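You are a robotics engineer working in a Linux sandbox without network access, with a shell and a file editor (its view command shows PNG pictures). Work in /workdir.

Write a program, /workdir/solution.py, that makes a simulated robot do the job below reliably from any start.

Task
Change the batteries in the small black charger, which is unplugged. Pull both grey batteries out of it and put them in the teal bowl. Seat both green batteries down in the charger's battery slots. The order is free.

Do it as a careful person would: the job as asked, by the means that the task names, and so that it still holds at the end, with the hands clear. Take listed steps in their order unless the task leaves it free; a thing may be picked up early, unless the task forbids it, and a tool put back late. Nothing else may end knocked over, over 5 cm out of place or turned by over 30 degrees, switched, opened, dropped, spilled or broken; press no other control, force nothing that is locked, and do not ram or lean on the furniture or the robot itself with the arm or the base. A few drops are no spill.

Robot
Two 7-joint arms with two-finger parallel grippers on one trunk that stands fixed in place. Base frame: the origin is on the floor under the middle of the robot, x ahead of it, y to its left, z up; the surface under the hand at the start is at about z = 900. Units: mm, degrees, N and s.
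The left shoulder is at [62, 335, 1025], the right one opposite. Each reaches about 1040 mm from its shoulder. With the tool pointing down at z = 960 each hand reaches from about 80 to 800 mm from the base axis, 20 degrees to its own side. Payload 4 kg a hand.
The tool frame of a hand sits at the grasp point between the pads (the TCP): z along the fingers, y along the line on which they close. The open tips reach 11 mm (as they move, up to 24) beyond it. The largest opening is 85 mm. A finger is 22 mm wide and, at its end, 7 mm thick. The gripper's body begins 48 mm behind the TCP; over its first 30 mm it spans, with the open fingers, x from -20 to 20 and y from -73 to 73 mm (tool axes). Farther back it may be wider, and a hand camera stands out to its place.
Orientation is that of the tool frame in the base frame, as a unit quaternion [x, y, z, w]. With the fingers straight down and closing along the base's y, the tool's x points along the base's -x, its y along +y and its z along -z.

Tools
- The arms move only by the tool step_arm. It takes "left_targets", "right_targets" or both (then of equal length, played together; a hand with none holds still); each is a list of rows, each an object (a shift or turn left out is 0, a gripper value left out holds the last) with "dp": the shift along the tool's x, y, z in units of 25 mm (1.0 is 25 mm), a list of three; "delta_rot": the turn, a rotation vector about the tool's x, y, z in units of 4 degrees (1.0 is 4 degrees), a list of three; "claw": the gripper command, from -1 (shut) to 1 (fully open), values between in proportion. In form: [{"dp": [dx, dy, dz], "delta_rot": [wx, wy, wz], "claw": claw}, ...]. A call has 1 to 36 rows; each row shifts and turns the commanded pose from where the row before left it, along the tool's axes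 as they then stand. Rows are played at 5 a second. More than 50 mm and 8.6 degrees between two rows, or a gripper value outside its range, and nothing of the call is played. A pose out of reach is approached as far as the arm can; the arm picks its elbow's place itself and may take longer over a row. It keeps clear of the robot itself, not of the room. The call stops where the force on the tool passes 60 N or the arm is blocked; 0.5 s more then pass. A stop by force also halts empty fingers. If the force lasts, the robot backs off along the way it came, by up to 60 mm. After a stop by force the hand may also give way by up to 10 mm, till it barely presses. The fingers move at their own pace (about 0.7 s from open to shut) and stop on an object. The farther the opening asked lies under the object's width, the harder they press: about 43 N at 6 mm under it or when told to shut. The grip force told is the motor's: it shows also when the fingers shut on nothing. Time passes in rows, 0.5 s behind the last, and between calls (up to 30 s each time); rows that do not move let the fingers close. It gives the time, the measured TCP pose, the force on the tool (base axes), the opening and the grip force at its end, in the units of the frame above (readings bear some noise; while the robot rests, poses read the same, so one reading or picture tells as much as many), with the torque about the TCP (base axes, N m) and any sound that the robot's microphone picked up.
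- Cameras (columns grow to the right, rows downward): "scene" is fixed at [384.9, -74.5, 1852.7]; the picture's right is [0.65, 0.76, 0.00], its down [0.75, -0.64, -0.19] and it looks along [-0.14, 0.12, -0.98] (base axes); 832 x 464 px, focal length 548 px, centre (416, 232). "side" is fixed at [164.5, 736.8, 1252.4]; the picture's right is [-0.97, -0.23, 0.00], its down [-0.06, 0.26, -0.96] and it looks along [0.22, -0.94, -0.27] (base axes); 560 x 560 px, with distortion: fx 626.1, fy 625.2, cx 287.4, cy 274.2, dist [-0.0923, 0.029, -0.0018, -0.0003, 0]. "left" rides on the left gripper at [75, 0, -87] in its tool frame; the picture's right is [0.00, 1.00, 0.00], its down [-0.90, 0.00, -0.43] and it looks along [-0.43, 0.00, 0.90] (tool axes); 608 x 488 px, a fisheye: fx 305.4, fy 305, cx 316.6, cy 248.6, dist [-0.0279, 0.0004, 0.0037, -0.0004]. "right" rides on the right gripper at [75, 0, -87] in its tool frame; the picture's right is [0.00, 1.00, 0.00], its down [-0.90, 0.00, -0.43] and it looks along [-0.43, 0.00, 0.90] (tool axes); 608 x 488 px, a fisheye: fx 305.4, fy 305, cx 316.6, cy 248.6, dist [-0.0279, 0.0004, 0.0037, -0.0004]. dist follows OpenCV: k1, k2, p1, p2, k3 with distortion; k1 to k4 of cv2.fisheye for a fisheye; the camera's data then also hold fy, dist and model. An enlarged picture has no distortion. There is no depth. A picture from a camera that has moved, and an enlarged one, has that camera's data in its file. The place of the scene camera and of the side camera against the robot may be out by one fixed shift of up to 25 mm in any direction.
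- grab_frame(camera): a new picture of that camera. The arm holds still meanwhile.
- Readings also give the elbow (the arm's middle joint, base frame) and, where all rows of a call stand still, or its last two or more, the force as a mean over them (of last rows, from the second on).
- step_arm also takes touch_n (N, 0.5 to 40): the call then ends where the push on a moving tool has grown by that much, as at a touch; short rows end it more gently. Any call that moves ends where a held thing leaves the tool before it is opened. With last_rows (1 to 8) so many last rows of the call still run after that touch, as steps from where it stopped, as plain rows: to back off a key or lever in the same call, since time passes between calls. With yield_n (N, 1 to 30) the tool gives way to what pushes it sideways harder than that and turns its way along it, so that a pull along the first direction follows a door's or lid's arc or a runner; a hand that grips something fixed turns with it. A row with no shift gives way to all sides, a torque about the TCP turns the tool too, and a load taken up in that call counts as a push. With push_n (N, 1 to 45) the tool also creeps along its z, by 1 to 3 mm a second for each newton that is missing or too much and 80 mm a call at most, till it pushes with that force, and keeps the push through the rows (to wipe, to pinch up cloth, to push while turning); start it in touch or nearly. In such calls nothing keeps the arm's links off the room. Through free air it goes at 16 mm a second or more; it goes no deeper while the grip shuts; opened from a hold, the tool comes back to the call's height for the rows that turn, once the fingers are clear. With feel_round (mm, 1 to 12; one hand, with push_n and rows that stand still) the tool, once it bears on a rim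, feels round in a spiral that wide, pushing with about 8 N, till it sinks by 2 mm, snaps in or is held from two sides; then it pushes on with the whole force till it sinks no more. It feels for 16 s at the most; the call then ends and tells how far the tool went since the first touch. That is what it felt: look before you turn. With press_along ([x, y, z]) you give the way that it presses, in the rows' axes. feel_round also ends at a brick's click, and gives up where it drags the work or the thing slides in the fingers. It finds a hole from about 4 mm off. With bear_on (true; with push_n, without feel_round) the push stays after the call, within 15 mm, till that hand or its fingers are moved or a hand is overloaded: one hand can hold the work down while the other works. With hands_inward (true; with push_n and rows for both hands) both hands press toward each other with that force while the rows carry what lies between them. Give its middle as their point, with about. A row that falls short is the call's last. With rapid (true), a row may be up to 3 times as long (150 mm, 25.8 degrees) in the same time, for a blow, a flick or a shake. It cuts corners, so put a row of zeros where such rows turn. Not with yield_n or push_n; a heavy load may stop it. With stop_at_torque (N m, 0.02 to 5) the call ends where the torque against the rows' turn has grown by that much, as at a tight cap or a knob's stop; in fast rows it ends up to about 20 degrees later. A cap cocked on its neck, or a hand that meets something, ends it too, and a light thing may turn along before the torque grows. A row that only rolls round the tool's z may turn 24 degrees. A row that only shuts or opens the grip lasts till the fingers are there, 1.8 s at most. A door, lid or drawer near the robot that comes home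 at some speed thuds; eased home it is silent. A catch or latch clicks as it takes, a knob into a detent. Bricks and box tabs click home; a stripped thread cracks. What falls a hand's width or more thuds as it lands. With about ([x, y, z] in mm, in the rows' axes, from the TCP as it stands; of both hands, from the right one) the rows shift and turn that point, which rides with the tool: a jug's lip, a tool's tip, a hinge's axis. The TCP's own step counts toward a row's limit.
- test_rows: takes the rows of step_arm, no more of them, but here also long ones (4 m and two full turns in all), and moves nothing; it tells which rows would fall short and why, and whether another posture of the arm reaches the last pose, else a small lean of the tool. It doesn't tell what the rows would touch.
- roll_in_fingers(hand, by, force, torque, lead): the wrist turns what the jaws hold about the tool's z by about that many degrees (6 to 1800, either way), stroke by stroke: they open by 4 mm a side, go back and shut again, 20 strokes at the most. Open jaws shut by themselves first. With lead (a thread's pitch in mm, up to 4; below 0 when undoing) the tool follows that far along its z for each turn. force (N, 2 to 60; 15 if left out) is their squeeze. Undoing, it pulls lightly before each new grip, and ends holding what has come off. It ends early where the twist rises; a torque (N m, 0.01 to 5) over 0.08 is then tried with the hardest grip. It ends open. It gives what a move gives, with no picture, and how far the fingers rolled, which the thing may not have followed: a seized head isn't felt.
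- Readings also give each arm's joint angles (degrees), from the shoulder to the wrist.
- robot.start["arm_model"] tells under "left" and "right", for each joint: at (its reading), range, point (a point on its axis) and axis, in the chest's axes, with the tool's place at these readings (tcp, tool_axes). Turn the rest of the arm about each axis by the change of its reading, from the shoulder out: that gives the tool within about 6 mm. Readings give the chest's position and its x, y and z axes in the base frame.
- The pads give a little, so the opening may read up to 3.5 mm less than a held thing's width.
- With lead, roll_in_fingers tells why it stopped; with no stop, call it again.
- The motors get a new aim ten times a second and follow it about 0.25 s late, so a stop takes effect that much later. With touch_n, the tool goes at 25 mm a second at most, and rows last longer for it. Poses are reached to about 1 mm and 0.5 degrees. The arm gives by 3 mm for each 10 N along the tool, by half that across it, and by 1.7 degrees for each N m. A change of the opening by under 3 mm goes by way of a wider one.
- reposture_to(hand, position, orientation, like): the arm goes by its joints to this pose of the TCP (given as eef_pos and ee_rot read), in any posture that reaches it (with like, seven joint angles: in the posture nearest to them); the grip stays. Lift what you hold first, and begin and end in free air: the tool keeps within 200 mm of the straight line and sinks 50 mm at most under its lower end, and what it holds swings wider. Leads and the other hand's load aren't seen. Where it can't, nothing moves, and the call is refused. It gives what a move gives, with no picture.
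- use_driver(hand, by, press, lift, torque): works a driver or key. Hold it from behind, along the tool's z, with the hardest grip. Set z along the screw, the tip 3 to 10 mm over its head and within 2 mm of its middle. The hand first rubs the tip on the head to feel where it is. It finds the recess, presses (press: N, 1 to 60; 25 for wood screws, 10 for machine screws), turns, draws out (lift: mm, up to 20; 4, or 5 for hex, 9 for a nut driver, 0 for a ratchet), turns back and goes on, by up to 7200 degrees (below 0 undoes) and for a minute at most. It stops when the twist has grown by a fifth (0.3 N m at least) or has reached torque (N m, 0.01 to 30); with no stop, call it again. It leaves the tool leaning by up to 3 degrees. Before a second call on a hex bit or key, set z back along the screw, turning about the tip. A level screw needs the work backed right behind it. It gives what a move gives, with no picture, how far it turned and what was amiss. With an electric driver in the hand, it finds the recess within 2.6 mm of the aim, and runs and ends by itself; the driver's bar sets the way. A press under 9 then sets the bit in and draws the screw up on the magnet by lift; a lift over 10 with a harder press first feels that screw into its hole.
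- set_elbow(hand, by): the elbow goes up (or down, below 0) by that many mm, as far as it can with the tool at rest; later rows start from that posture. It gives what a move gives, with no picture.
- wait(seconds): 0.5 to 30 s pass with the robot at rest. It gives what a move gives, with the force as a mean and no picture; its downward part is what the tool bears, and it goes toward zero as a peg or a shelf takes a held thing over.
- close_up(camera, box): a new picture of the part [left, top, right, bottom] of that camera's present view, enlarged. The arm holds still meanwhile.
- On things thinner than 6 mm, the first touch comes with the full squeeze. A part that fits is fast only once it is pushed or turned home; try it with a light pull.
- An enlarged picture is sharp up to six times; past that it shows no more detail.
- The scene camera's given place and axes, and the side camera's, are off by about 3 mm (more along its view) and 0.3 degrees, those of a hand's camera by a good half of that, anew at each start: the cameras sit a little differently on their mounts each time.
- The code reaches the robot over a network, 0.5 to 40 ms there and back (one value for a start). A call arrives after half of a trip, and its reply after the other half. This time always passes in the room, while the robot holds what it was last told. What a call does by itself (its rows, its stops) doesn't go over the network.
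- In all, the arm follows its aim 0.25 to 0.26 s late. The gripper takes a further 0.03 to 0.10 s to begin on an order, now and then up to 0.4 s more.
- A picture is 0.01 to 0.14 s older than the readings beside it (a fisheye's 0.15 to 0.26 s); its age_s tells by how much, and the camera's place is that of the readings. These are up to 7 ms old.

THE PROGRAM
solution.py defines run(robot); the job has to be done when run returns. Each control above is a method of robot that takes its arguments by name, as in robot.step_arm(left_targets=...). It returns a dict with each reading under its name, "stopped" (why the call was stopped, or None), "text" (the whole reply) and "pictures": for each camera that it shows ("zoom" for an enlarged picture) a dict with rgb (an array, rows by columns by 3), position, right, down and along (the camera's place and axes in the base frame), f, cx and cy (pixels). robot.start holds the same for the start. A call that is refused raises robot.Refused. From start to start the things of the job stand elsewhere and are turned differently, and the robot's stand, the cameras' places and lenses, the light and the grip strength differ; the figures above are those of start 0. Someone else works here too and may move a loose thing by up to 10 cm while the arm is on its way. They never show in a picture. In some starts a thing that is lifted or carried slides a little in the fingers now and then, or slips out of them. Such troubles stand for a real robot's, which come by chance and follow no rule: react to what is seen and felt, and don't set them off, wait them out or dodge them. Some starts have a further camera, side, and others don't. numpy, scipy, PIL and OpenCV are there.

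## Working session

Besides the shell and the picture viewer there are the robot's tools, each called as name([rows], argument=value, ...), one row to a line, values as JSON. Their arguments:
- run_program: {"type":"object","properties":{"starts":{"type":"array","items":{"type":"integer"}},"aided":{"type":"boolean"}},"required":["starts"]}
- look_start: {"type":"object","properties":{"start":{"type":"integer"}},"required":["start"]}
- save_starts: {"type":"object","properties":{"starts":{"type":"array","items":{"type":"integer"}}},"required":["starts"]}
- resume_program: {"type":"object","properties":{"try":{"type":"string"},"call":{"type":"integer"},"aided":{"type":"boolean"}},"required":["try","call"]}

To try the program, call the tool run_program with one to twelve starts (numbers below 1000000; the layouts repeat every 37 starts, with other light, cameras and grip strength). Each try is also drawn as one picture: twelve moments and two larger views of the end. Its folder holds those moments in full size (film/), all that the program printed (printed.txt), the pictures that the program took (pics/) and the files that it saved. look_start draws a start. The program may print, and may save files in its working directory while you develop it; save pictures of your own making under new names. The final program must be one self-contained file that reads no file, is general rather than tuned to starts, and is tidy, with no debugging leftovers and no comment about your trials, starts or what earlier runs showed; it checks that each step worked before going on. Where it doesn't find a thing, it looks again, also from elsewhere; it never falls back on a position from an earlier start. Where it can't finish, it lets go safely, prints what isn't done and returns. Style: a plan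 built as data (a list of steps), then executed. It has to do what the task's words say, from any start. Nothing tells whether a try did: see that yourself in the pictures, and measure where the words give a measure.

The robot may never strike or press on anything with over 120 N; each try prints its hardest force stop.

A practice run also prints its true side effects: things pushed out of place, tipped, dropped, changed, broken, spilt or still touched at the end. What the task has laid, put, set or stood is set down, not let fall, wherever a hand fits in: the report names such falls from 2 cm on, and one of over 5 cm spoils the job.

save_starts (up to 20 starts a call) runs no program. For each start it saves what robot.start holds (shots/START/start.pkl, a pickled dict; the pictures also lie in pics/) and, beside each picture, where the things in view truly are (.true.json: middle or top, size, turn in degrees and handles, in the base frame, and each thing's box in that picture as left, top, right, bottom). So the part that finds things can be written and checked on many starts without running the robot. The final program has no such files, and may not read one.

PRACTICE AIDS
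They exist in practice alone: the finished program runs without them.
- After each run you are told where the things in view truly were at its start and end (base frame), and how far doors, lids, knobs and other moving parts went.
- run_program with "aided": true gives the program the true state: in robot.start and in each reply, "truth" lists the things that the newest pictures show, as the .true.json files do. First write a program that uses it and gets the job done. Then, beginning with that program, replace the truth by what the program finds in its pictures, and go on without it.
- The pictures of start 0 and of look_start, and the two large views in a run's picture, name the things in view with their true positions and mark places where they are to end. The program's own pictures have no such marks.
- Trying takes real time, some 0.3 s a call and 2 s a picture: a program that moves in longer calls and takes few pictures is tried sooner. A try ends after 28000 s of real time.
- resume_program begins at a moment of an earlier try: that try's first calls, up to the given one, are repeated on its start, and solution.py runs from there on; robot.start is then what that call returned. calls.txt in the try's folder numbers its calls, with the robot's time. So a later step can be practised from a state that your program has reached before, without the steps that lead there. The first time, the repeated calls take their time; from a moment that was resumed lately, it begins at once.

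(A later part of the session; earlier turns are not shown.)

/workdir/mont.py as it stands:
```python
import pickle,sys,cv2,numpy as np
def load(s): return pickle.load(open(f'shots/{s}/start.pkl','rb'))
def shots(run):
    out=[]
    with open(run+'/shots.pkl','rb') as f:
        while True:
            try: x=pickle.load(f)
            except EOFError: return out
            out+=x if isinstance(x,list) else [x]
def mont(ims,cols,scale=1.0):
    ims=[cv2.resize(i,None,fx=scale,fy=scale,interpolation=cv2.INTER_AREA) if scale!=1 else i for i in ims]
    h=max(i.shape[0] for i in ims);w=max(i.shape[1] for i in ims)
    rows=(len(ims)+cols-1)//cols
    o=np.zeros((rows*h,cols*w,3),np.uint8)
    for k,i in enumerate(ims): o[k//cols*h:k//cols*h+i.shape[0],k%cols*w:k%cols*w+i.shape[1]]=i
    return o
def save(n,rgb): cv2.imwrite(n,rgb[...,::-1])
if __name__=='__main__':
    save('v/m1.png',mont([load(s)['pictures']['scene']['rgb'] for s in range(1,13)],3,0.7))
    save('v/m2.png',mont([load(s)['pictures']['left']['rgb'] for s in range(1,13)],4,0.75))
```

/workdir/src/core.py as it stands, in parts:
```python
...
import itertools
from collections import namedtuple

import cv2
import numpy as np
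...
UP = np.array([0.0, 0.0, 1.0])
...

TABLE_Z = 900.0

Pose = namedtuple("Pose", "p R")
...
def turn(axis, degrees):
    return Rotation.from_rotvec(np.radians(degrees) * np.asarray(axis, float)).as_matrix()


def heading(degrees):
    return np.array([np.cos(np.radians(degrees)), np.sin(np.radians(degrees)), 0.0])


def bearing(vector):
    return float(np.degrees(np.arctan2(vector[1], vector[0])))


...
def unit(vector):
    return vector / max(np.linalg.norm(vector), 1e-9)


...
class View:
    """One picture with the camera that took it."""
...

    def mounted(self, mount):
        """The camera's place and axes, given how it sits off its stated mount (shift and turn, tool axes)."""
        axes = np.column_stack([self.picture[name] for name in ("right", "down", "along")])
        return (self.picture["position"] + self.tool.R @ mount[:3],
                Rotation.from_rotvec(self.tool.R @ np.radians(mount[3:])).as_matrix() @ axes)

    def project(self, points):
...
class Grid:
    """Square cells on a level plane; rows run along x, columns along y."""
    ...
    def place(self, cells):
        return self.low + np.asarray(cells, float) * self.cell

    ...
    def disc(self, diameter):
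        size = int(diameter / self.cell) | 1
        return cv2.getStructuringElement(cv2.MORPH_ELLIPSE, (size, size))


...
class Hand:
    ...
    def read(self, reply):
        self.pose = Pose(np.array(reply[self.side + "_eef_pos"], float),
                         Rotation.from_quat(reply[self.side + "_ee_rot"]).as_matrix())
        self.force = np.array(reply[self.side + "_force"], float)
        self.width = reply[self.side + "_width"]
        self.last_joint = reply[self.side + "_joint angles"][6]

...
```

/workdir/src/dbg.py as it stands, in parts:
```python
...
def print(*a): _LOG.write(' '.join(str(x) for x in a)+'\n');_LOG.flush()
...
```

View /workdir/v/a.png

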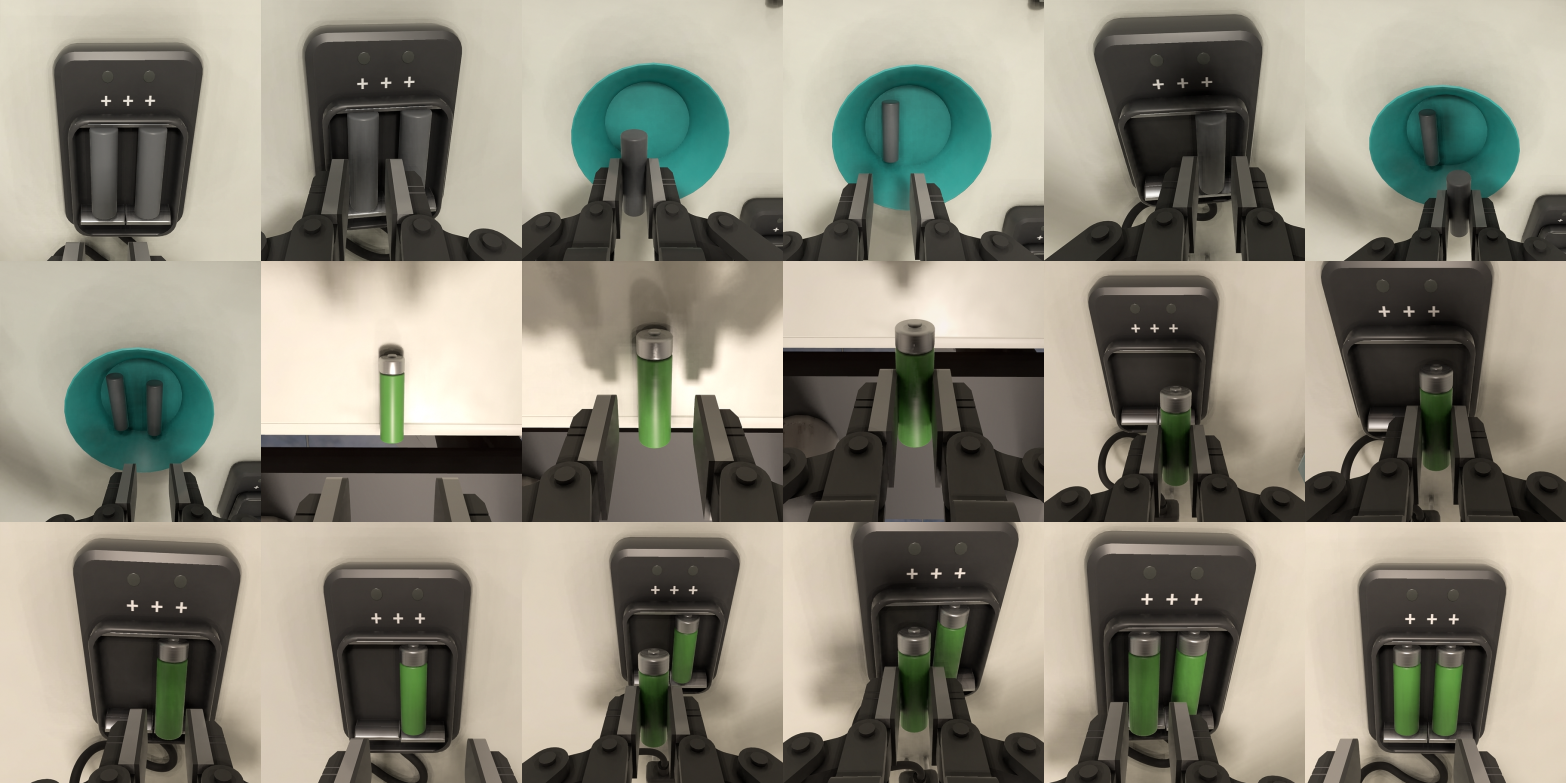

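```bash
cd /workdir && cat > src/vision.py <<'EOF'


# ---------------------------------------------------------------- seeing

Charger = namedtuple("Charger", "middle along")      # the middle of the seats; the way from plus to springs
Battery = namedtuple("Battery", "kind middle plus")  # plus: the way to the silver cap (either end if grey)
Colours = namedtuple("Colours", "light bare green teal dark")


def colours(view):
    """Sort a picture's pixels by their colour against that of the bare counter."""
    rgb = cv2.GaussianBlur(view.rgb.astype(np.float32), (0, 0), 0.8) + 3.0
    sample = rgb[::4, ::4].reshape(-1, 3)
    sample = sample[sample.min(axis=1) > 0.62 * sample.max(axis=1)]
    brightness = sample.sum(axis=1)
    rgb /= np.median(sample[brightness > 0.8 * np.percentile(brightness, 96)], axis=0)
    r, g, b = np.moveaxis(rgb, -1, 0)
    light, spread = rgb.mean(axis=2), rgb.max(axis=2) / rgb.min(axis=2)
    masks = ((light > 0.55) & (spread < 1.17), (g > 1.2 * r) & (g > 1.24 * b),
             (g > 1.7 * r) & (b > 1.6 * r) & (b > 0.8 * g), (light < 0.58) & (spread < 1.35))
    return Colours(light, *(mask.astype(np.float32) for mask in masks))


def in_clear_view(view, points):
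    """Which points a wide picture shows steeply enough and past the shut fingers."""
    c = view.picture
    across, down = np.moveaxis((view.project(points) - [c["cx"], c["cy"]]) / c["f"], -1, 0)
    sight = points - view.position
    steep = -sight[..., 2] > 0.45 * np.linalg.norm(sight, axis=-1)
    inside = view.sample(np.ones(view.rgb.shape[:2], np.float32), points) > 0.99
    return steep & inside & (np.hypot(across, down) < 0.95) & (down < np.where(abs(across) < 0.16, 0.05, 0.24))


def vote(views, grid, colour, z):
    """For each cell, the share of the wide pictures that show it in this colour; NaN where none shows it."""
    points = grid.points(z)
    seen = np.array([in_clear_view(view, points) for view in views])
    shown = np.array([view.sample(getattr(view.colours, colour), points) for view in views])
    return np.where(seen.any(axis=0), (shown * seen).sum(axis=0) / np.maximum(seen.sum(axis=0), 1), np.nan)


def opened(mask, grid, size):
    return cv2.morphologyEx(mask.astype(np.uint8), cv2.MORPH_OPEN, grid.disc(size)) > 0


def closed(mask, grid, size):
    return cv2.morphologyEx(mask.astype(np.uint8), cv2.MORPH_CLOSE, grid.disc(size)) > 0


def patches(mask, grid, z, least_area):
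    """Each patch of a mask as its middle, long axis, length, width and the share of that box it fills."""
    labels, _ = ndimage.label(mask)
    for label, box in enumerate(ndimage.find_objects(labels), 1):
        points = grid.place(np.argwhere(labels[box] == label) + [box[0].start, box[1].start])
        area = len(points) * grid.cell ** 2
        if area >= least_area:
            variances, axes = np.linalg.eigh(np.cov(points.T))
            width, length = np.sqrt(12.0 * np.maximum(variances, 0.01))
            yield np.append(points.mean(axis=0), z), np.append(axes[:, 1], 0.0), length, width, area / (length * width)


def spot_chargers(views, grid):
    """The middles of the dark patches of about the charger's size, the likeliest first."""
    dark = opened(closed(vote(views, grid, "dark", DECK_Z) > 0.5, grid, 12.0), grid, 44.0)
    misfits = [(abs(length - CHARGER_SIZE[0]) + abs(width - CHARGER_SIZE[1]), tuple(middle))
               for middle, _, length, width, _ in patches(dark, grid, DECK_Z, 3500.0)]
    return [np.array(middle) for misfit, middle in sorted(misfits) if misfit < 70.0]


def spot_bowl(views, grid):
    """The middle of a round rim of the bowl's size with teal just inside it and none just outside."""
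    points = grid.points(BOWL_RIM_Z)
    best = np.zeros(grid.shape)
    for view in views:
        teal = view.sample(view.colours.teal, points) > 0.5
        other = (view.sample(view.colours.light, points) > 0.3) & ~teal
        votes = np.zeros(grid.shape)
        for degrees in range(0, 360, 10):
            inside, outside = (np.rint(-heading(degrees)[:2] * (BOWL_RADIUS + step) / grid.cell).astype(int)
                               for step in (-5.0, 5.0))
            votes += np.roll(teal, inside, (0, 1)) & np.roll(other, outside, (0, 1))
        best = np.maximum(best, ndimage.gaussian_filter(votes / 36.0, 2.0 / grid.cell))
    if best.max() < 0.42:
        return None
    return np.append(grid.place(np.unravel_index(best.argmax(), best.shape)), BOWL_FLOOR_Z)


def spot_batteries(view, grid, kind, z):
    """The batteries of one kind that the picture shows with their axes at height z."""
    seen = view.colours
    mask = view.sample(seen.green if kind == "green" else seen.dark * (seen.light < 0.45), grid.points(z)) > 0.5
    mask = opened(closed(mask, grid, 4.0), grid, 8.0)
    full_length = GREEN_LENGTH if kind == "green" else BATTERY_LENGTH
    found = []
    for middle, axis, length, width, fill in patches(mask, grid, z, 300.0):
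        if not (-7.0 < length - full_length < 12.0 and 10.0 < width < 23.0 and fill > 0.85):
            continue
        if kind == "green":
            axis = axis * cap_side(view, middle, axis)
            middle = middle + axis * (BATTERY_LENGTH - GREEN_LENGTH) / 2.0
        found.append(Battery(kind, middle, axis))
    return found


def cap_side(view, middle, axis):
    """Toward which end of a green sleeve (1 or -1) the silver cap sits: metal is dull and streaked across."""
    across = np.cross(UP, axis)[None, None] * np.linspace(-5.0, 5.0, 11)[None, :, None]
    bulge = UP * np.sqrt(BATTERY_RADIUS ** 2 - (across ** 2).sum(axis=-1, keepdims=True))
    scores = []
    for side in (1.0, -1.0):
        along = side * axis * (GREEN_LENGTH / 2.0 + np.linspace(2.0, 5.0, 4))[:, None, None]
        light = view.sample(view.colours.light, middle + along + across + bulge - 0.4 * BATTERY_RADIUS * UP)
        scores.append(np.abs(np.diff(np.log(light.mean(axis=0) + 0.02))).sum())
    return 1.0 if scores[0] > scores[1] else -1.0


def plus_marks(degrees, cell):
    """A drawing of the charger's row of three plus signs."""
    half = int((MARK_SPACING + 7.0) / cell)
    offsets = np.indices((2 * half + 1, 2 * half + 1)) * cell - half * cell
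    along, across = np.tensordot(turn(UP, -degrees)[:2, :2], offsets, 1)
    across_mark = abs(across - MARK_SPACING * np.clip(np.rint(across / MARK_SPACING), -1, 1))
    near, far = np.minimum(abs(along), across_mark), np.maximum(abs(along), across_mark)
    drawing = np.clip(1.0 - (near - 0.35) / 0.7, 0, 1) * np.clip(1.0 - (far - 2.3) / 0.7, 0, 1)
    around = (abs(along) < 4.5) & (abs(across) < MARK_SPACING + 6.0)
    kernel = (drawing - drawing[around].mean()) * around
    return (kernel / np.linalg.norm(kernel)).astype(np.float32), around.astype(np.float32)


def spot_marks(view, near, radius):
    """The three plus signs on the charger's deck, from right to left as one looks from them to the slots."""
    grid = Grid.around(near, radius, 0.6)
    light = np.log(view.sample(view.colours.light, grid.points(DECK_Z)) + 0.08)
    light = cv2.morphologyEx(light, cv2.MORPH_TOPHAT, grid.disc(5.0))
    best = (0.0, 0, None)
    for degrees in range(0, 180, 6):
        kernel, around = plus_marks(degrees, grid.cell)
        energy = cv2.filter2D(light ** 2, -1, around) - cv2.filter2D(light, -1, around) ** 2 / around.sum()
        match = cv2.filter2D(light, -1, kernel) / np.sqrt(np.maximum(energy, 0.0) + 0.3)
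        if match.max() > best[0]:
            best = (match.max(), degrees, np.unravel_index(match.argmax(), match.shape))
    if best[0] < 0.62:
        return None
    middle, along = np.append(grid.place(best[2]), DECK_Z), heading(best[1])
    if deck_side(view, middle, along) < deck_side(view, middle, -along):
        along = -along
    return np.array([centre_of_mark(view, middle + k * MARK_SPACING * np.cross(UP, along)) for k in (-1, 0, 1)])


def deck_side(view, marks, along):
    """How well the charger's body fits if it runs this way from the marks: bare counter lies past its short end."""
    points = (marks - along * np.linspace(27.0, 45.0, 7)[:, None, None]
              + np.cross(UP, along) * np.linspace(-30.0, 30.0, 13)[None, :, None])
    return float(np.minimum(view.sample(view.colours.light, points), 0.8).mean())


def centre_of_mark(view, near):
    for _ in range(2):
        points = Grid.around(near, 4.2, 0.15).points(DECK_Z)
        light = view.sample(view.colours.light, points)
        weight = np.maximum(light - 0.65 * np.median(light) - 0.35 * light.max(), 0.0) + 1e-9
        near = (points * weight[..., None]).sum(axis=(0, 1)) / weight.sum()
    return near


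def charger_at(marks):
    along = np.cross(unit(marks[2] - marks[0]), UP)
    return Charger(marks.mean(axis=0) + MARKS_TO_SEATS * along + (SEAT_Z - DECK_Z) * UP, along)


def marks_of(charger):
    middle = charger.middle - MARKS_TO_SEATS * charger.along - (SEAT_Z - DECK_Z) * UP
    return middle + MARK_SPACING * np.outer([-1, 0, 1], np.cross(UP, charger.along))


def fit_mount(sightings):
    """How the camera sits on the hand, from the marks as seen in several attitudes; and the misfit in mm."""
    pixels = [view.project(marks) for view, marks in sightings]
    first = charger_at(sightings[0][1])

    def misfits(values):
        marks = marks_of(Charger(first.middle + [*values[6:8], 0.0], turn(UP, values[8]) @ first.along))
        views = [View(view.picture, view.tool, values[:6]) for view, _ in sightings]
        errors = [(view.project(marks) - seen) * np.linalg.norm(marks[1] - view.position) / view.picture["f"]
                  for view, seen in zip(views, pixels)]
        return np.concatenate([np.ravel(errors), 0.15 * values[:6] / [2.0, 2.0, 2.5, 0.2, 0.2, 0.2]])

    fit = least_squares(misfits, np.zeros(9))
    return fit.x[:6], float(np.abs(fit.fun[:-6]).max())
EOF
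python - <<'EOF'
s=open('/workdir/src/core.py').read()
s=s.replace("""TABLE_Z = 900.0
""","""# The things
TABLE_Z = 900.0
BATTERY_LENGTH, BATTERY_RADIUS = 50.0, 7.0
GREEN_LENGTH = 41.0      # the sleeve, without the silver cap
CHARGER_SIZE = (105.0, 75.0)
DECK_Z = TABLE_Z + 21.0  # the charger's top, where the plus signs are
RIM_Z = TABLE_Z + 32.0
SEAT_Z = TABLE_Z + 31.0  # the axis of a seated battery
MARK_SPACING = 11.5
MARKS_TO_SEATS = 39.0
SLOT_OFFSET = 12.0
BOWL_RADIUS, BOWL_RIM_Z, BOWL_FLOOR_Z = 56.0, TABLE_Z + 41.0, TABLE_Z + 4.0
""")
s=s.replace("from collections import namedtuple\n","from collections import namedtuple\nfrom functools import cached_property\n")
s=s.replace('''    def mounted(self, mount):''','''    @cached_property
    def colours(self):
        return colours(self)

    def mounted(self, mount):''')
open('/workdir/src/core.py','w').write(s)
EOF
cat > ev.py <<'EOF'
import glob,time,sys
from mont import shots,mont,save
exec(open('src/core.py').read()+open('src/vision.py').read())
np.set_printoptions(precision=2,suppress=True,linewidth=170)
def V(s,mount=np.zeros(6)): return View(s[1],Pose(*s[2]),mount)
def TT(s,n): return [t for t in s[3] if t['name']==n]
EOF
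cat > t2.py <<'EOF'
from ev import *
for r in sorted(glob.glob('runs/015_*')):
    S=shots(r)
    for side in('left','right'):
        sg=[];t0=time.time()
        for s in S:
            if s[0]=='marks_'+side:
                c=np.array(TT(s,'battery charger')[0]['centre']);v=V(s)
                m=spot_marks(v,c+[-30,0,0],60)
                if m is None: print('none');continue
                sg.append((v,m))
        mount,e=fit_mount(sg)
        out=[]
        for v,m in sg:
            v2=View(v.picture,v.tool,mount);m2=spot_marks(v2,c+[-30,0,0],40);out.append([*(m2.mean(0)-c)[:2],np.linalg.norm(m2[2]-m2[0])/2,bearing(charger_at(m2).along)])
        out=np.array(out)
        print(r[-7:],side[0],'raw',(sg[0][1].mean(0)-c)[:2],'mount',mount,round(e,2),'mean',out.mean(0),'sd',out.std(0),round(time.time()-t0,1))
EOF
python t2.py
```

```text
start45 l raw [-28.23  -1.67] mount [ 2.67  2.08 -2.56  0.19 -0.45 -0.02] 0.82 mean [-28.82  -0.31  11.2    0.03] sd [0.17 0.17 0.25 0.23] 2.6
start45 r raw [-29.08   0.19] mount [ 2.77 -0.13 -2.56  0.16 -0.65 -0.3 ] 0.53 mean [-29.14  -0.5   11.2    0.37] sd [0.18 0.12 0.1  0.17] 2.7
none
start49 l raw [-27.63  -0.55] mount [  3.46   0.84 -10.54   0.18  -0.32  -0.04] 0.27 mean [-28.06  -0.29  11.32   0.21] sd [0.06 0.04 0.03 0.04] 2.3
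none
start49 r raw [-28.93   0.21] mount [ 1.86 -1.13 -2.18 -0.16 -0.52 -0.04] 0.35 mean [-28.75  -0.5   11.26   0.08] sd [0.12 0.04 0.04 0.07] 2.3
start51 l raw [-29.67  -0.22] mount [ 0.24  0.56  0.23 -0.14 -0.53  0.03] 0.92 mean [-27.92   0.83  11.21   0.12] sd [0.18 0.23 0.29 0.03] 2.5
none
start51 r raw [-29.43   0.68] mount [ 1.26  0.52 -5.96 -0.14 -0.49  0.03] 0.22 mean [-27.77   1.72  11.35   0.08] sd [0.08 0.02 0.03 0.02] 2.3
start53 l raw [-27.93  -1.15] mount [ 1.96  1.6  -5.6   0.16 -0.29 -0.17] 0.96 mean [-27.79  -0.17  11.22   0.01] sd [0.15 0.21 0.27 0.28] 2.6
start53 r raw [-27.53   0.92] mount [ 1.58 -1.75 -1.25 -0.03 -0.23 -0.09] 0.82 mean [-27.99  -0.62  11.25   0.16] sd [0.18 0.21 0.26 0.15] 2.7
none
start59 l raw [-28.58   1.72] mount [ 1.32 -0.65 -8.3   0.25 -0.21 -0.05] 0.25 mean [-27.75   0.24  11.38   0.34] sd [0.04 0.04 0.05 0.03] 2.4
start59 r raw [-28.84   0.24] mount [ 0.98  0.16 -4.81  0.05 -0.49 -0.14] 0.77 mean [-27.18   0.33  11.21   0.26] sd [0.19 0.2  0.22 0.16] 3.2
none
start61 l raw [-28.05   0.2 ] mount [ 3.28  0.39 -3.4  -0.02 -0.71  0.  ] 0.27 mean [-27.97   0.69  11.29   0.12] sd [0.14 0.   0.04 0.01] 3.6
none
start61 r raw [-26.98   1.06] mount [ 2.92 -0.5  -5.4  -0.   -0.59 -0.06] 0.29 mean [-26.98   0.46  11.26   0.5 ] sd [0.12 0.01 0.03 0.04] 2.8
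```

```bash
cd /workdir && cat > t2.py <<'EOF'
from ev import *
D=[];bad=[]
for r in sorted(glob.glob('runs/015_*')):
    S=shots(r)
    for side in('left','right'):
        sg=[]
        for i,s in enumerate(S):
            if s[0]=='marks_'+side:
                c=np.array(TT(s,'battery charger')[0]['centre']);v=V(s)
                m=spot_marks(v,c+[-30,0,0],60)
                if m is None: bad.append(v.rgb);print(r,i);continue
                sg.append((v,v.project(m)))
        D.append((c,sg))
save('v/a.png',mont(bad,3,.6))
def res(x,pr=0):
    sp,z,off,du,dv=x[:5];out=[]
    for k,(c,sg) in enumerate(D):
        m=x[5+6*k:11+6*k];M=np.array([[c[0]-off,c[1]+j*sp,z] for j in(-1,0,1)])
        for v,px in sg:
            w=View(v.picture,v.tool,m);e=(w.project(M)+[du,dv]-px)*np.linalg.norm(M[1]-w.position)/v.picture['f'];out+=list(e.ravel())
        out+=list(0.1*m/[1.7,1.7,2.5,.17,.17,.17])
    return np.array(out)
f=least_squares(res,np.r_[11.3,921,28,0,0,np.zeros(6*len(D))])
print(f.x[:5],np.sqrt((f.fun**2).mean()));print(f.x[5:].reshape(-1,6))
EOF
python t2.py
```

```text
runs/015_start49 7
runs/015_start49 15
runs/015_start51 15
runs/015_start59 7
runs/015_start61 7
runs/015_start61 15
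[ 10.93 915.    28.2   -2.25  -4.18] 0.41832423244730754
[[ 1.38 -0.92  8.68 -0.55 -0.14 -0.29]
 [ 1.34  1.37  8.03  0.77 -0.13 -0.13]
 [ 1.77 -0.04  0.53  0.03  0.17 -0.17]
 [ 1.45 -0.09  5.    0.36  0.   -0.07]
 [ 0.07  2.1  10.01  0.51 -0.35  0.56]
 [-4.52  1.08  9.21  0.39  0.95  1.24]
 [-0.46  1.3   5.85  0.18  0.42 -0.01]
 [ 1.15 -3.45  8.63 -0.39  0.01 -0.45]
 [-0.13 -0.18  3.35  0.49  0.3   0.39]
 [-3.37 -1.3   7.21 -0.05  0.86 -0.63]
 [ 3.76  0.85  6.42  0.29 -0.72  0.65]
 [-2.78 -0.29  7.35  0.44  1.39  0.44]]
```

View /workdir/v/a.png

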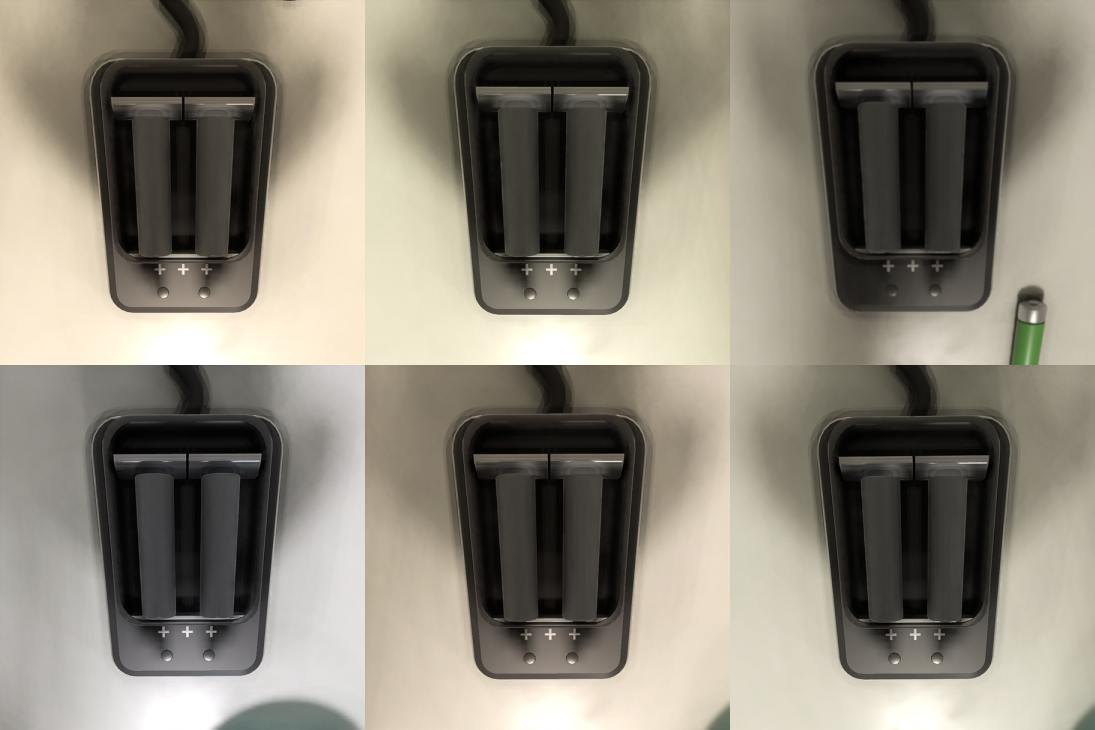

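```bash
cd /workdir && cat > t2.py <<'EOF'
from ev import *
import pickle
D=[]
for r in sorted(glob.glob('runs/015_*')):
    S=shots(r)
    for side in('left','right'):
        sg=[]
        for i,s in enumerate(S):
            if s[0]=='marks_'+side and i%8!=7:
                c=np.array(TT(s,'battery charger')[0]['centre']);v=V(s)
                m=spot_marks(v,c+[-30,0,0],60)
                sg.append((v,v.project(m)))
                if len(D)<4: print(r[-7:],i,(m-c)[:,:2].ravel(),(v.position-c).round(0),v.picture['f'],v.picture['cx'],v.picture['cy'])
        D.append((c,sg))
def res(x):
    sp,z,off,du,dv=x[:5];out=[]
    for k,(c,sg) in enumerate(D):
        m=x[5+6*k:11+6*k];M=np.array([[c[0]-off,c[1]+j*sp,z] for j in(-1,0,1)])
        for v,px in sg:
            w=View(v.picture,v.tool,m);e=(w.project(M)+[du,dv]-px)*np.linalg.norm(M[1]-w.position)/v.picture['f'];out+=list(e.ravel())
        out+=list(0.1*m/[1.7,1.7,2.5,.17,.17,.17])
    return np.array(out)
f=least_squares(res,np.r_[11.3,921,28,0,0,np.zeros(6*len(D))])
print(f.x[:5],np.sqrt((f.fun**2).mean()));print(f.x[5:].reshape(-1,6));print(f.fun.reshape(len(D),-1)[:4,:18])
EOF
python t2.py
```

```text
start45 4 [-28.2  -12.81 -28.23  -1.66 -28.25   9.47] [-65.  -0. 204.] 864.1 288.2 520.8
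start45 5 [-27.97 -12.87 -28.    -1.71 -28.02   9.43] [-71.   0. 159.] 716.6 305.6 351.2
start45 6 [-27.22 -10.92 -27.24   0.25 -27.25  11.4 ] [-33. -30. 167.] 614.6 444.0 532.3
start45 12 [-29.06 -10.89 -29.08   0.19 -29.11  11.26] [-73.  -7. 196.] 825.3 358.0 549.5
start45 13 [-28.75 -11.36 -28.77  -0.31 -28.81  10.72] [-76.  -4. 152.] 700.8 314.5 352.0
start45 14 [-28.56 -11.77 -28.59  -0.72 -28.64  10.33] [-34.  30. 167.] 625.7 164.5 528.7
start49 4 [-27.59 -11.25 -27.62  -0.54 -27.66  10.15] [-60.  -1. 205.] 874.6 295.2 494.9
start49 5 [-28.48 -11.27 -28.5   -0.69 -28.53   9.9 ] [-71.  -0. 156.] 704.8 305.5 340.5
start49 6 [-28.   -10.45 -28.03   0.19 -28.05  10.81] [-32. -30. 169.] 623.1 442.0 533.8
start49 12 [-28.91 -10.87 -28.93   0.21 -28.95  11.28] [-80. -11. 189.] 786.2 390.4 560.1
start49 13 [-28.76 -10.82 -28.78   0.28 -28.78  11.39] [-86.  -8. 148.] 697.6 332.0 361.0
start49 14 [-28.14 -11.53 -28.17  -0.43 -28.2   10.66] [-32.  28. 166.] 616.6 172.5 534.8
[ 11.06 916.58  28.05  -2.91  -1.15] 0.32205225762905815
[[ 1.34 -0.87  3.72 -0.46 -0.26 -0.39]
 [ 2.79  0.75  2.24  0.55 -0.7  -0.52]
 [ 1.84 -0.4  -2.79  0.    0.   -0.25]
 [ 1.77 -0.66  2.55  0.18 -0.36 -0.23]
 [-0.3   0.6   8.59  0.13 -0.46  0.82]
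 [-4.56  1.19  6.07  0.44  0.81  1.34]
 [-1.04  1.    4.59  0.16  0.36 -0.14]
 [ 0.58 -2.66  6.98 -0.14 -0.05 -0.68]
 [-0.06 -0.61  0.03  0.43  0.13  0.31]
 [-3.79 -1.46  7.78 -0.1   0.72 -0.26]
 [ 3.86  0.43  3.21  0.24 -0.89  0.56]
 [-2.37 -0.58  4.51  0.36  1.06  0.45]]
[[ 0.29 -0.04  0.15  0.07  0.01  0.16  0.6  -0.01  0.43  0.07  0.26  0.14 -0.48  0.05 -0.59 -0.15 -0.67 -0.32]
 [ 0.05  0.13 -0.14  0.27 -0.31  0.41  0.07  0.27 -0.14  0.42 -0.34  0.58  0.1  -0.87  0.26 -0.69  0.45 -0.52]
 [ 0.12 -0.08  0.08  0.    0.05  0.1   0.29 -0.08  0.25 -0.01  0.21  0.06 -0.24  0.06 -0.33 -0.01 -0.41 -0.05]
 [ 0.04  0.09 -0.13  0.16 -0.27  0.22 -0.06  0.11 -0.27  0.18 -0.49  0.23  0.29 -0.53  0.39 -0.33  0.5  -0.13]]
```

```bash
cd /workdir && cat >> t2.py <<'EOF'
A=np.array([-.43,0,.9]);Bx=np.array([.9,0,.43])
def res(x,fix):
    sp,z,off,du,dv=x[:5];out=[];n=len(D)
    for k,(c,sg) in enumerate(D):
        m=x[5+6*k:11+6*k];q=x[5+6*n+3*(k//2):][:3];M=np.array([[-off,j*sp,0] for j in(-1,0,1)])@turn(UP,q[2]).T+[c[0]+q[0],c[1]+q[1],z]
        for v,px in sg:
            w=View(v.picture,v.tool,m);e=(w.project(M)+[du,dv]-px)*np.linalg.norm(M[1]-w.position)/v.picture['f'];out+=list(e.ravel())
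        out+=list(0.1*np.r_[m[:3]@Bx,m[1],m[:3]@A,m[3:]]/[1.7,1.7,4.5,.17,.17,.17])+list(.07*q/[.5,.5,.3])
    return np.r_[out,fix*du,fix*dv]
for fix in(0,10):
  f=least_squares(res,np.r_[11.3,921,28,0,0,np.zeros(6*len(D)+3*len(D)//2)],args=(fix,))
  print(f.x[:5],np.sqrt((f.fun**2).mean()));print(np.c_[f.x[5:5+6*len(D)].reshape(-1,6),np.repeat(f.x[5+6*len(D):].reshape(-1,3),2,0)]);print(f.fun[:-2].reshape(len(D),-1)[:6,:18])
EOF
python t2.py | tail -38
```

```text
[ 11.04 918.83  28.02   2.57   0.89] 0.1349823989342279
[[-0.57  2.15  4.11  0.04  0.22  0.01 -0.81 -0.2   0.23]
 [ 0.81  1.55  1.78  0.48 -0.24 -0.26 -0.81 -0.2   0.23]
 [ 0.17  1.81 -3.05  0.22  0.35 -0.   -0.51 -0.05  0.16]
 [ 0.53  0.11  1.53  0.03 -0.17 -0.14 -0.51 -0.05  0.16]
 [-3.71  0.47  8.26 -0.39  0.21 -0.16  0.08  1.2  -0.09]
 [-1.88  1.56  1.05  0.02  0.09  0.48  0.08  1.2  -0.09]
 [-0.16  2.4   1.13  0.26 -0.01  0.13  0.26 -0.39  0.07]
 [-0.2  -0.41  4.44  0.13 -0.03 -0.11  0.26 -0.39  0.07]
 [-0.05 -0.45 -3.54  0.16 -0.08 -0.15  0.55  0.44  0.3 ]
 [-2.44  0.55  3.14  0.03  0.19 -0.26  0.55  0.44  0.3 ]
 [ 2.64  0.32  0.73 -0.16 -0.8  -0.13  0.42  0.77  0.23]
 [-0.46  0.08  1.04  0.03  0.32 -0.05  0.42  0.77  0.23]]
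[[-0.05 -0.02 -0.04 -0.03 -0.01 -0.06 -0.14 -0.02 -0.1  -0.04 -0.05 -0.06  0.08  0.04  0.13  0.07  0.18  0.12]
 [-0.03  0.03 -0.1   0.07 -0.15  0.11  0.05  0.    0.01  0.05 -0.02  0.12  0.06 -0.17  0.08 -0.13  0.12 -0.11]
 [-0.15 -0.11 -0.08 -0.1   0.02 -0.09 -0.19 -0.1  -0.08 -0.1   0.05 -0.09  0.12  0.1   0.14  0.19  0.17  0.31]
 [ 0.02  0.06 -0.06  0.07 -0.12  0.09 -0.04  0.06 -0.15  0.08 -0.26  0.08  0.2  -0.25  0.2  -0.15  0.21 -0.06]
 [-0.02 -0.14  0.08 -0.07  0.16  0.01 -0.07 -0.25  0.05 -0.2   0.18 -0.13 -0.07  0.16 -0.13  0.26 -0.18  0.36]
 [-0.07  0.02 -0.06 -0.04 -0.03 -0.08 -0.27 -0.05 -0.22 -0.11 -0.16 -0.14  0.35  0.17  0.26  0.15  0.2   0.08]]
[ 11.05 918.85  28.03   0.     0.  ] 0.13634372264755978
[[-0.12  1.57  3.89  0.05  0.16  0.02 -0.81 -0.24  0.25]
 [ 0.9   0.94  1.88  0.49 -0.22 -0.26 -0.81 -0.24  0.25]
 [ 0.63  1.19 -3.33  0.22  0.3   0.01 -0.51 -0.1   0.18]
 [ 0.6  -0.47  1.66  0.05 -0.14 -0.13 -0.51 -0.1   0.18]
 [-3.29 -0.11  8.02 -0.38  0.16 -0.16  0.08  1.17 -0.05]
 [-1.77  0.88  1.15  0.02  0.11  0.45  0.08  1.17 -0.05]
 [ 0.29  1.76  0.87  0.26 -0.06  0.12  0.26 -0.42  0.11]
 [-0.11 -1.06  4.57  0.13 -0.01 -0.14  0.26 -0.42  0.11]
 [ 0.41 -1.11 -3.78  0.15 -0.14 -0.16  0.55  0.41  0.34]
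 [-2.35 -0.11  3.25  0.02  0.21 -0.29  0.55  0.41  0.34]
 [ 3.1  -0.32  0.51 -0.16 -0.85 -0.13  0.42  0.73  0.26]
 [-0.37 -0.57  1.16  0.03  0.35 -0.05  0.42  0.73  0.26]]
[[-0.04 -0.   -0.03 -0.02 -0.01 -0.05 -0.12  0.   -0.09 -0.02 -0.04 -0.04  0.08  0.02  0.11  0.04  0.15  0.06]
 [-0.03  0.03 -0.09  0.06 -0.12  0.1   0.06 -0.    0.03  0.05  0.02  0.11  0.01 -0.15  0.04 -0.11  0.1  -0.1 ]
 [-0.14 -0.09 -0.07 -0.09  0.02 -0.07 -0.16 -0.08 -0.07 -0.08  0.04 -0.08  0.12  0.09  0.12  0.16  0.14  0.26]
 [ 0.01  0.05 -0.06  0.06 -0.1   0.07 -0.03  0.06 -0.12  0.07 -0.22  0.07  0.15 -0.22  0.17 -0.13  0.19 -0.05]
 [-0.01 -0.12  0.08 -0.05  0.16  0.01 -0.04 -0.23  0.07 -0.18  0.18 -0.12 -0.07  0.15 -0.15  0.23 -0.21  0.31]
 [-0.08  0.02 -0.05 -0.04 -0.01 -0.09 -0.26 -0.06 -0.2  -0.12 -0.13 -0.15  0.3   0.19  0.23  0.16  0.19  0.09]]
```

```bash
cd /workdir && sed -i 's/^DECK_Z = TABLE_Z + 21.0/DECK_Z = TABLE_Z + 19.0/; s/^MARK_SPACING = 11.5/MARK_SPACING = 11.0/; s/^MARKS_TO_SEATS = 39.0/MARKS_TO_SEATS = 35.0/' src/core.py && python - <<'EOF'
s=open('/workdir/src/vision.py').read()
s=s.replace("""        return np.concatenate([np.ravel(errors), 0.15 * values[:6] / [2.0, 2.0, 2.5, 0.2, 0.2, 0.2]])""",
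"""        shift = values[:3] @ sightings[0][0].tool.R.T @ views[0].axes
        return np.concatenate([np.ravel(errors), 0.15 * shift / [1.7, 1.7, 4.5], 0.15 * values[3:6] / 0.2])""")
s+='''

def clutter_in(views, grid):
    """The cells on which something stands. Thin leads and the floor before the counter's edge are left out."""
    bare = vote(views, grid, "bare", TABLE_Z)
    counter = opened(bare > 0.5, grid, 12.0)
    past_edge = np.cumsum(counter, axis=0) > 0
    return opened(closed((bare <= 0.5) & past_edge, grid, 10.0), grid, 22.0), counter
'''
open('/workdir/src/vision.py','w').write(s)
EOF
cat > t3.py <<'EOF'
from ev import *
ims=[]
G=Grid((180,-560),(900,600),2.0)
for r in ['runs/008_start7']+sorted(glob.glob('runs/015_*')):
    S=[s for s in shots(r) if s[0].startswith('survey')];vs=[V(s) for s in S]
    t0=time.time();ch=spot_chargers(vs,G);t1=time.time();bw=spot_bowl(vs,G);t2=time.time()
    gs=[b for v in vs for b in spot_batteries(v,G,'green',907)];t3=time.time()
    sp=[b for v in vs for b in spot_batteries(v,G,'grey',907)]
    cl,co=clutter_in(vs,G)
    print(r,ch,bw,np.round([t1-t0,t2-t1,t3-t2],1))
    if len(S[0])>3: print('  true',{(t['name'][:12],*t['centre'][:2]) for s in S for t in s[3] if t['name'] in('battery charger','teal baby bowl','rechargeable battery')})
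    print('  greens',[(*map(int,b.middle[:2]),int(bearing(b.plus))) for b in gs]);print('  greys',[(*map(int,b.middle[:2]),int(bearing(b.plus))) for b in sp])
    b=np.nan_to_num(vote(vs,G,'bare',900));im=np.dstack([b*200,b*200,b*200]);im[cl]+=[55,0,0];im[cl,0]=np.maximum(im[cl,0],160);ims.append(im.astype(np.uint8)[::-1,::-1])
save('v/a.png',mont(ims[:6],3,.85))
EOF
python t3.py
```

```text
runs/008_start7 [array([531.31,  28.66, 919.  ])] [344. -72. 904.] [1.2 0.5 0.2]
  greens [(325, 319, 1), (549, 135, 175), (556, 134, 2), (321, 321, 1), (546, 134, -174), (546, 134, -178), (327, -322, 155), (546, 134, -179), (322, 320, 3), (545, 133, -178)]
  greys [(218, 269, 102), (723, 327, 85), (369, -30, 158), (779, 571, 98)]
runs/015_start45 [array([631.07,  30.06, 919.  ])] [416. -92. 904.] [1.  0.5 0.2]
  true {('rechargeable', 469.0, 133.0), ('battery char', 630.0, 30.0), ('teal baby bo', 416.0, -89.0), ('rechargeable', 526.0, 294.0)}
  greens [(462, 129, 178), (519, 291, -179), (469, 129, 0), (518, 292, -180), (460, -387, 157), (468, 131, 1), (526, 294, 0), (460, 130, 178), (517, 292, -179), (461, 136, -177), (485, -290, -101), (467, 136, 0), (468, 134, 0), (525, 298, 0), (460, 134, -178), (517, 297, -177)]
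  greys [(307, -235, 95), (320, -289, 86)]
runs/015_start49 [array([630.61,  81.26, 919.  ])] [410. -88. 904.] [1.  0.5 0.2]
  true {('rechargeable', 484.0, 62.0), ('rechargeable', 369.0, 279.0), ('teal baby bo', 412.0, -88.0), ('battery char', 630.0, 80.0)}
  greens [(360, 279, 178), (473, 67, 177), (371, 279, 0), (485, 65, 0), (371, 276, 0), (485, 61, 0), (369, 275, 0), (474, 61, 178), (477, 64, -177), (485, 65, 0), (358, 284, 179), (484, 64, 0), (361, 282, -179), (476, 62, -179)]
  greys [(271, 544, 150)]
runs/015_start51 [array([581.84, -21.05, 919.  ])] [ 388. -120.  904.] [1.  0.5 0.2]
  true {('rechargeable', 362.0, 50.0), ('rechargeable', 505.0, -81.0), ('teal baby bo', 388.0, -117.0), ('battery char', 580.0, -20.0)}
  greens [(353, 44, 177), (503, -85, 0), (352, 48, 179), (498, -84, 177), (352, 50, -178), (494, -80, -178), (351, 49, 179), (504, -80, 0), (503, -80, -1), (352, 49, -179), (500, -80, 0)]
  greys [(871, 253, 122), (398, -76, 174)]
runs/015_start53 [array([583.3 ,  32.78, 919.  ])] [460. -98. 904.] [1.  0.4 0.2]
  true {('teal baby bo', 460.0, -99.0), ('rechargeable', 304.0, 14.0), ('battery char', 580.0, 30.0), ('rechargeable', 427.0, 333.0)}
  greens [(420, 331, 179), (428, 331, 0), (428, 332, 0), (305, 12, -1), (420, 332, -179), (305, 19, 1), (417, 341, 175), (304, 15, -1), (421, 340, -175)]
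  greys [(486, -59, 154), (641, 23, 83), (190, -525, 76)]
runs/015_start59 [array([580.86, -19.31, 919.  ]), array([ 193.7, -297.1,  919. ])] [430. -78. 904.] [1.1 0.5 0.2]
  true {('rechargeable', 336.0, 274.0), ('battery char', 580.0, -20.0), ('rechargeable', 309.0, -140.0), ('teal baby bo', 430.0, -77.0)}
  greens [(336, 275, 0), (310, -137, 0), (336, 275, 0), (308, -140, 0), (308, -140, 0), (335, 275, 1)]
  greys [(264, 383, 139), (860, 261, 120), (187, -427, 94)]
runs/015_start61 [array([582.68,  80.7 , 919.  ])] [448. -60. 904.] [1.  0.5 0.2]
  true {('battery char', 580.0, 80.0), ('rechargeable', 330.0, 29.0), ('teal baby bo', 447.0, -59.0), ('rechargeable', 307.0, 183.0)}
  greens [(308, 184, 0), (399, -307, 151), (308, 183, 0), (322, 28, 179), (307, 184, 4), (321, 30, 176), (307, 183, 1), (331, 29, 0)]
  greys [(258, 593, -170)]
```

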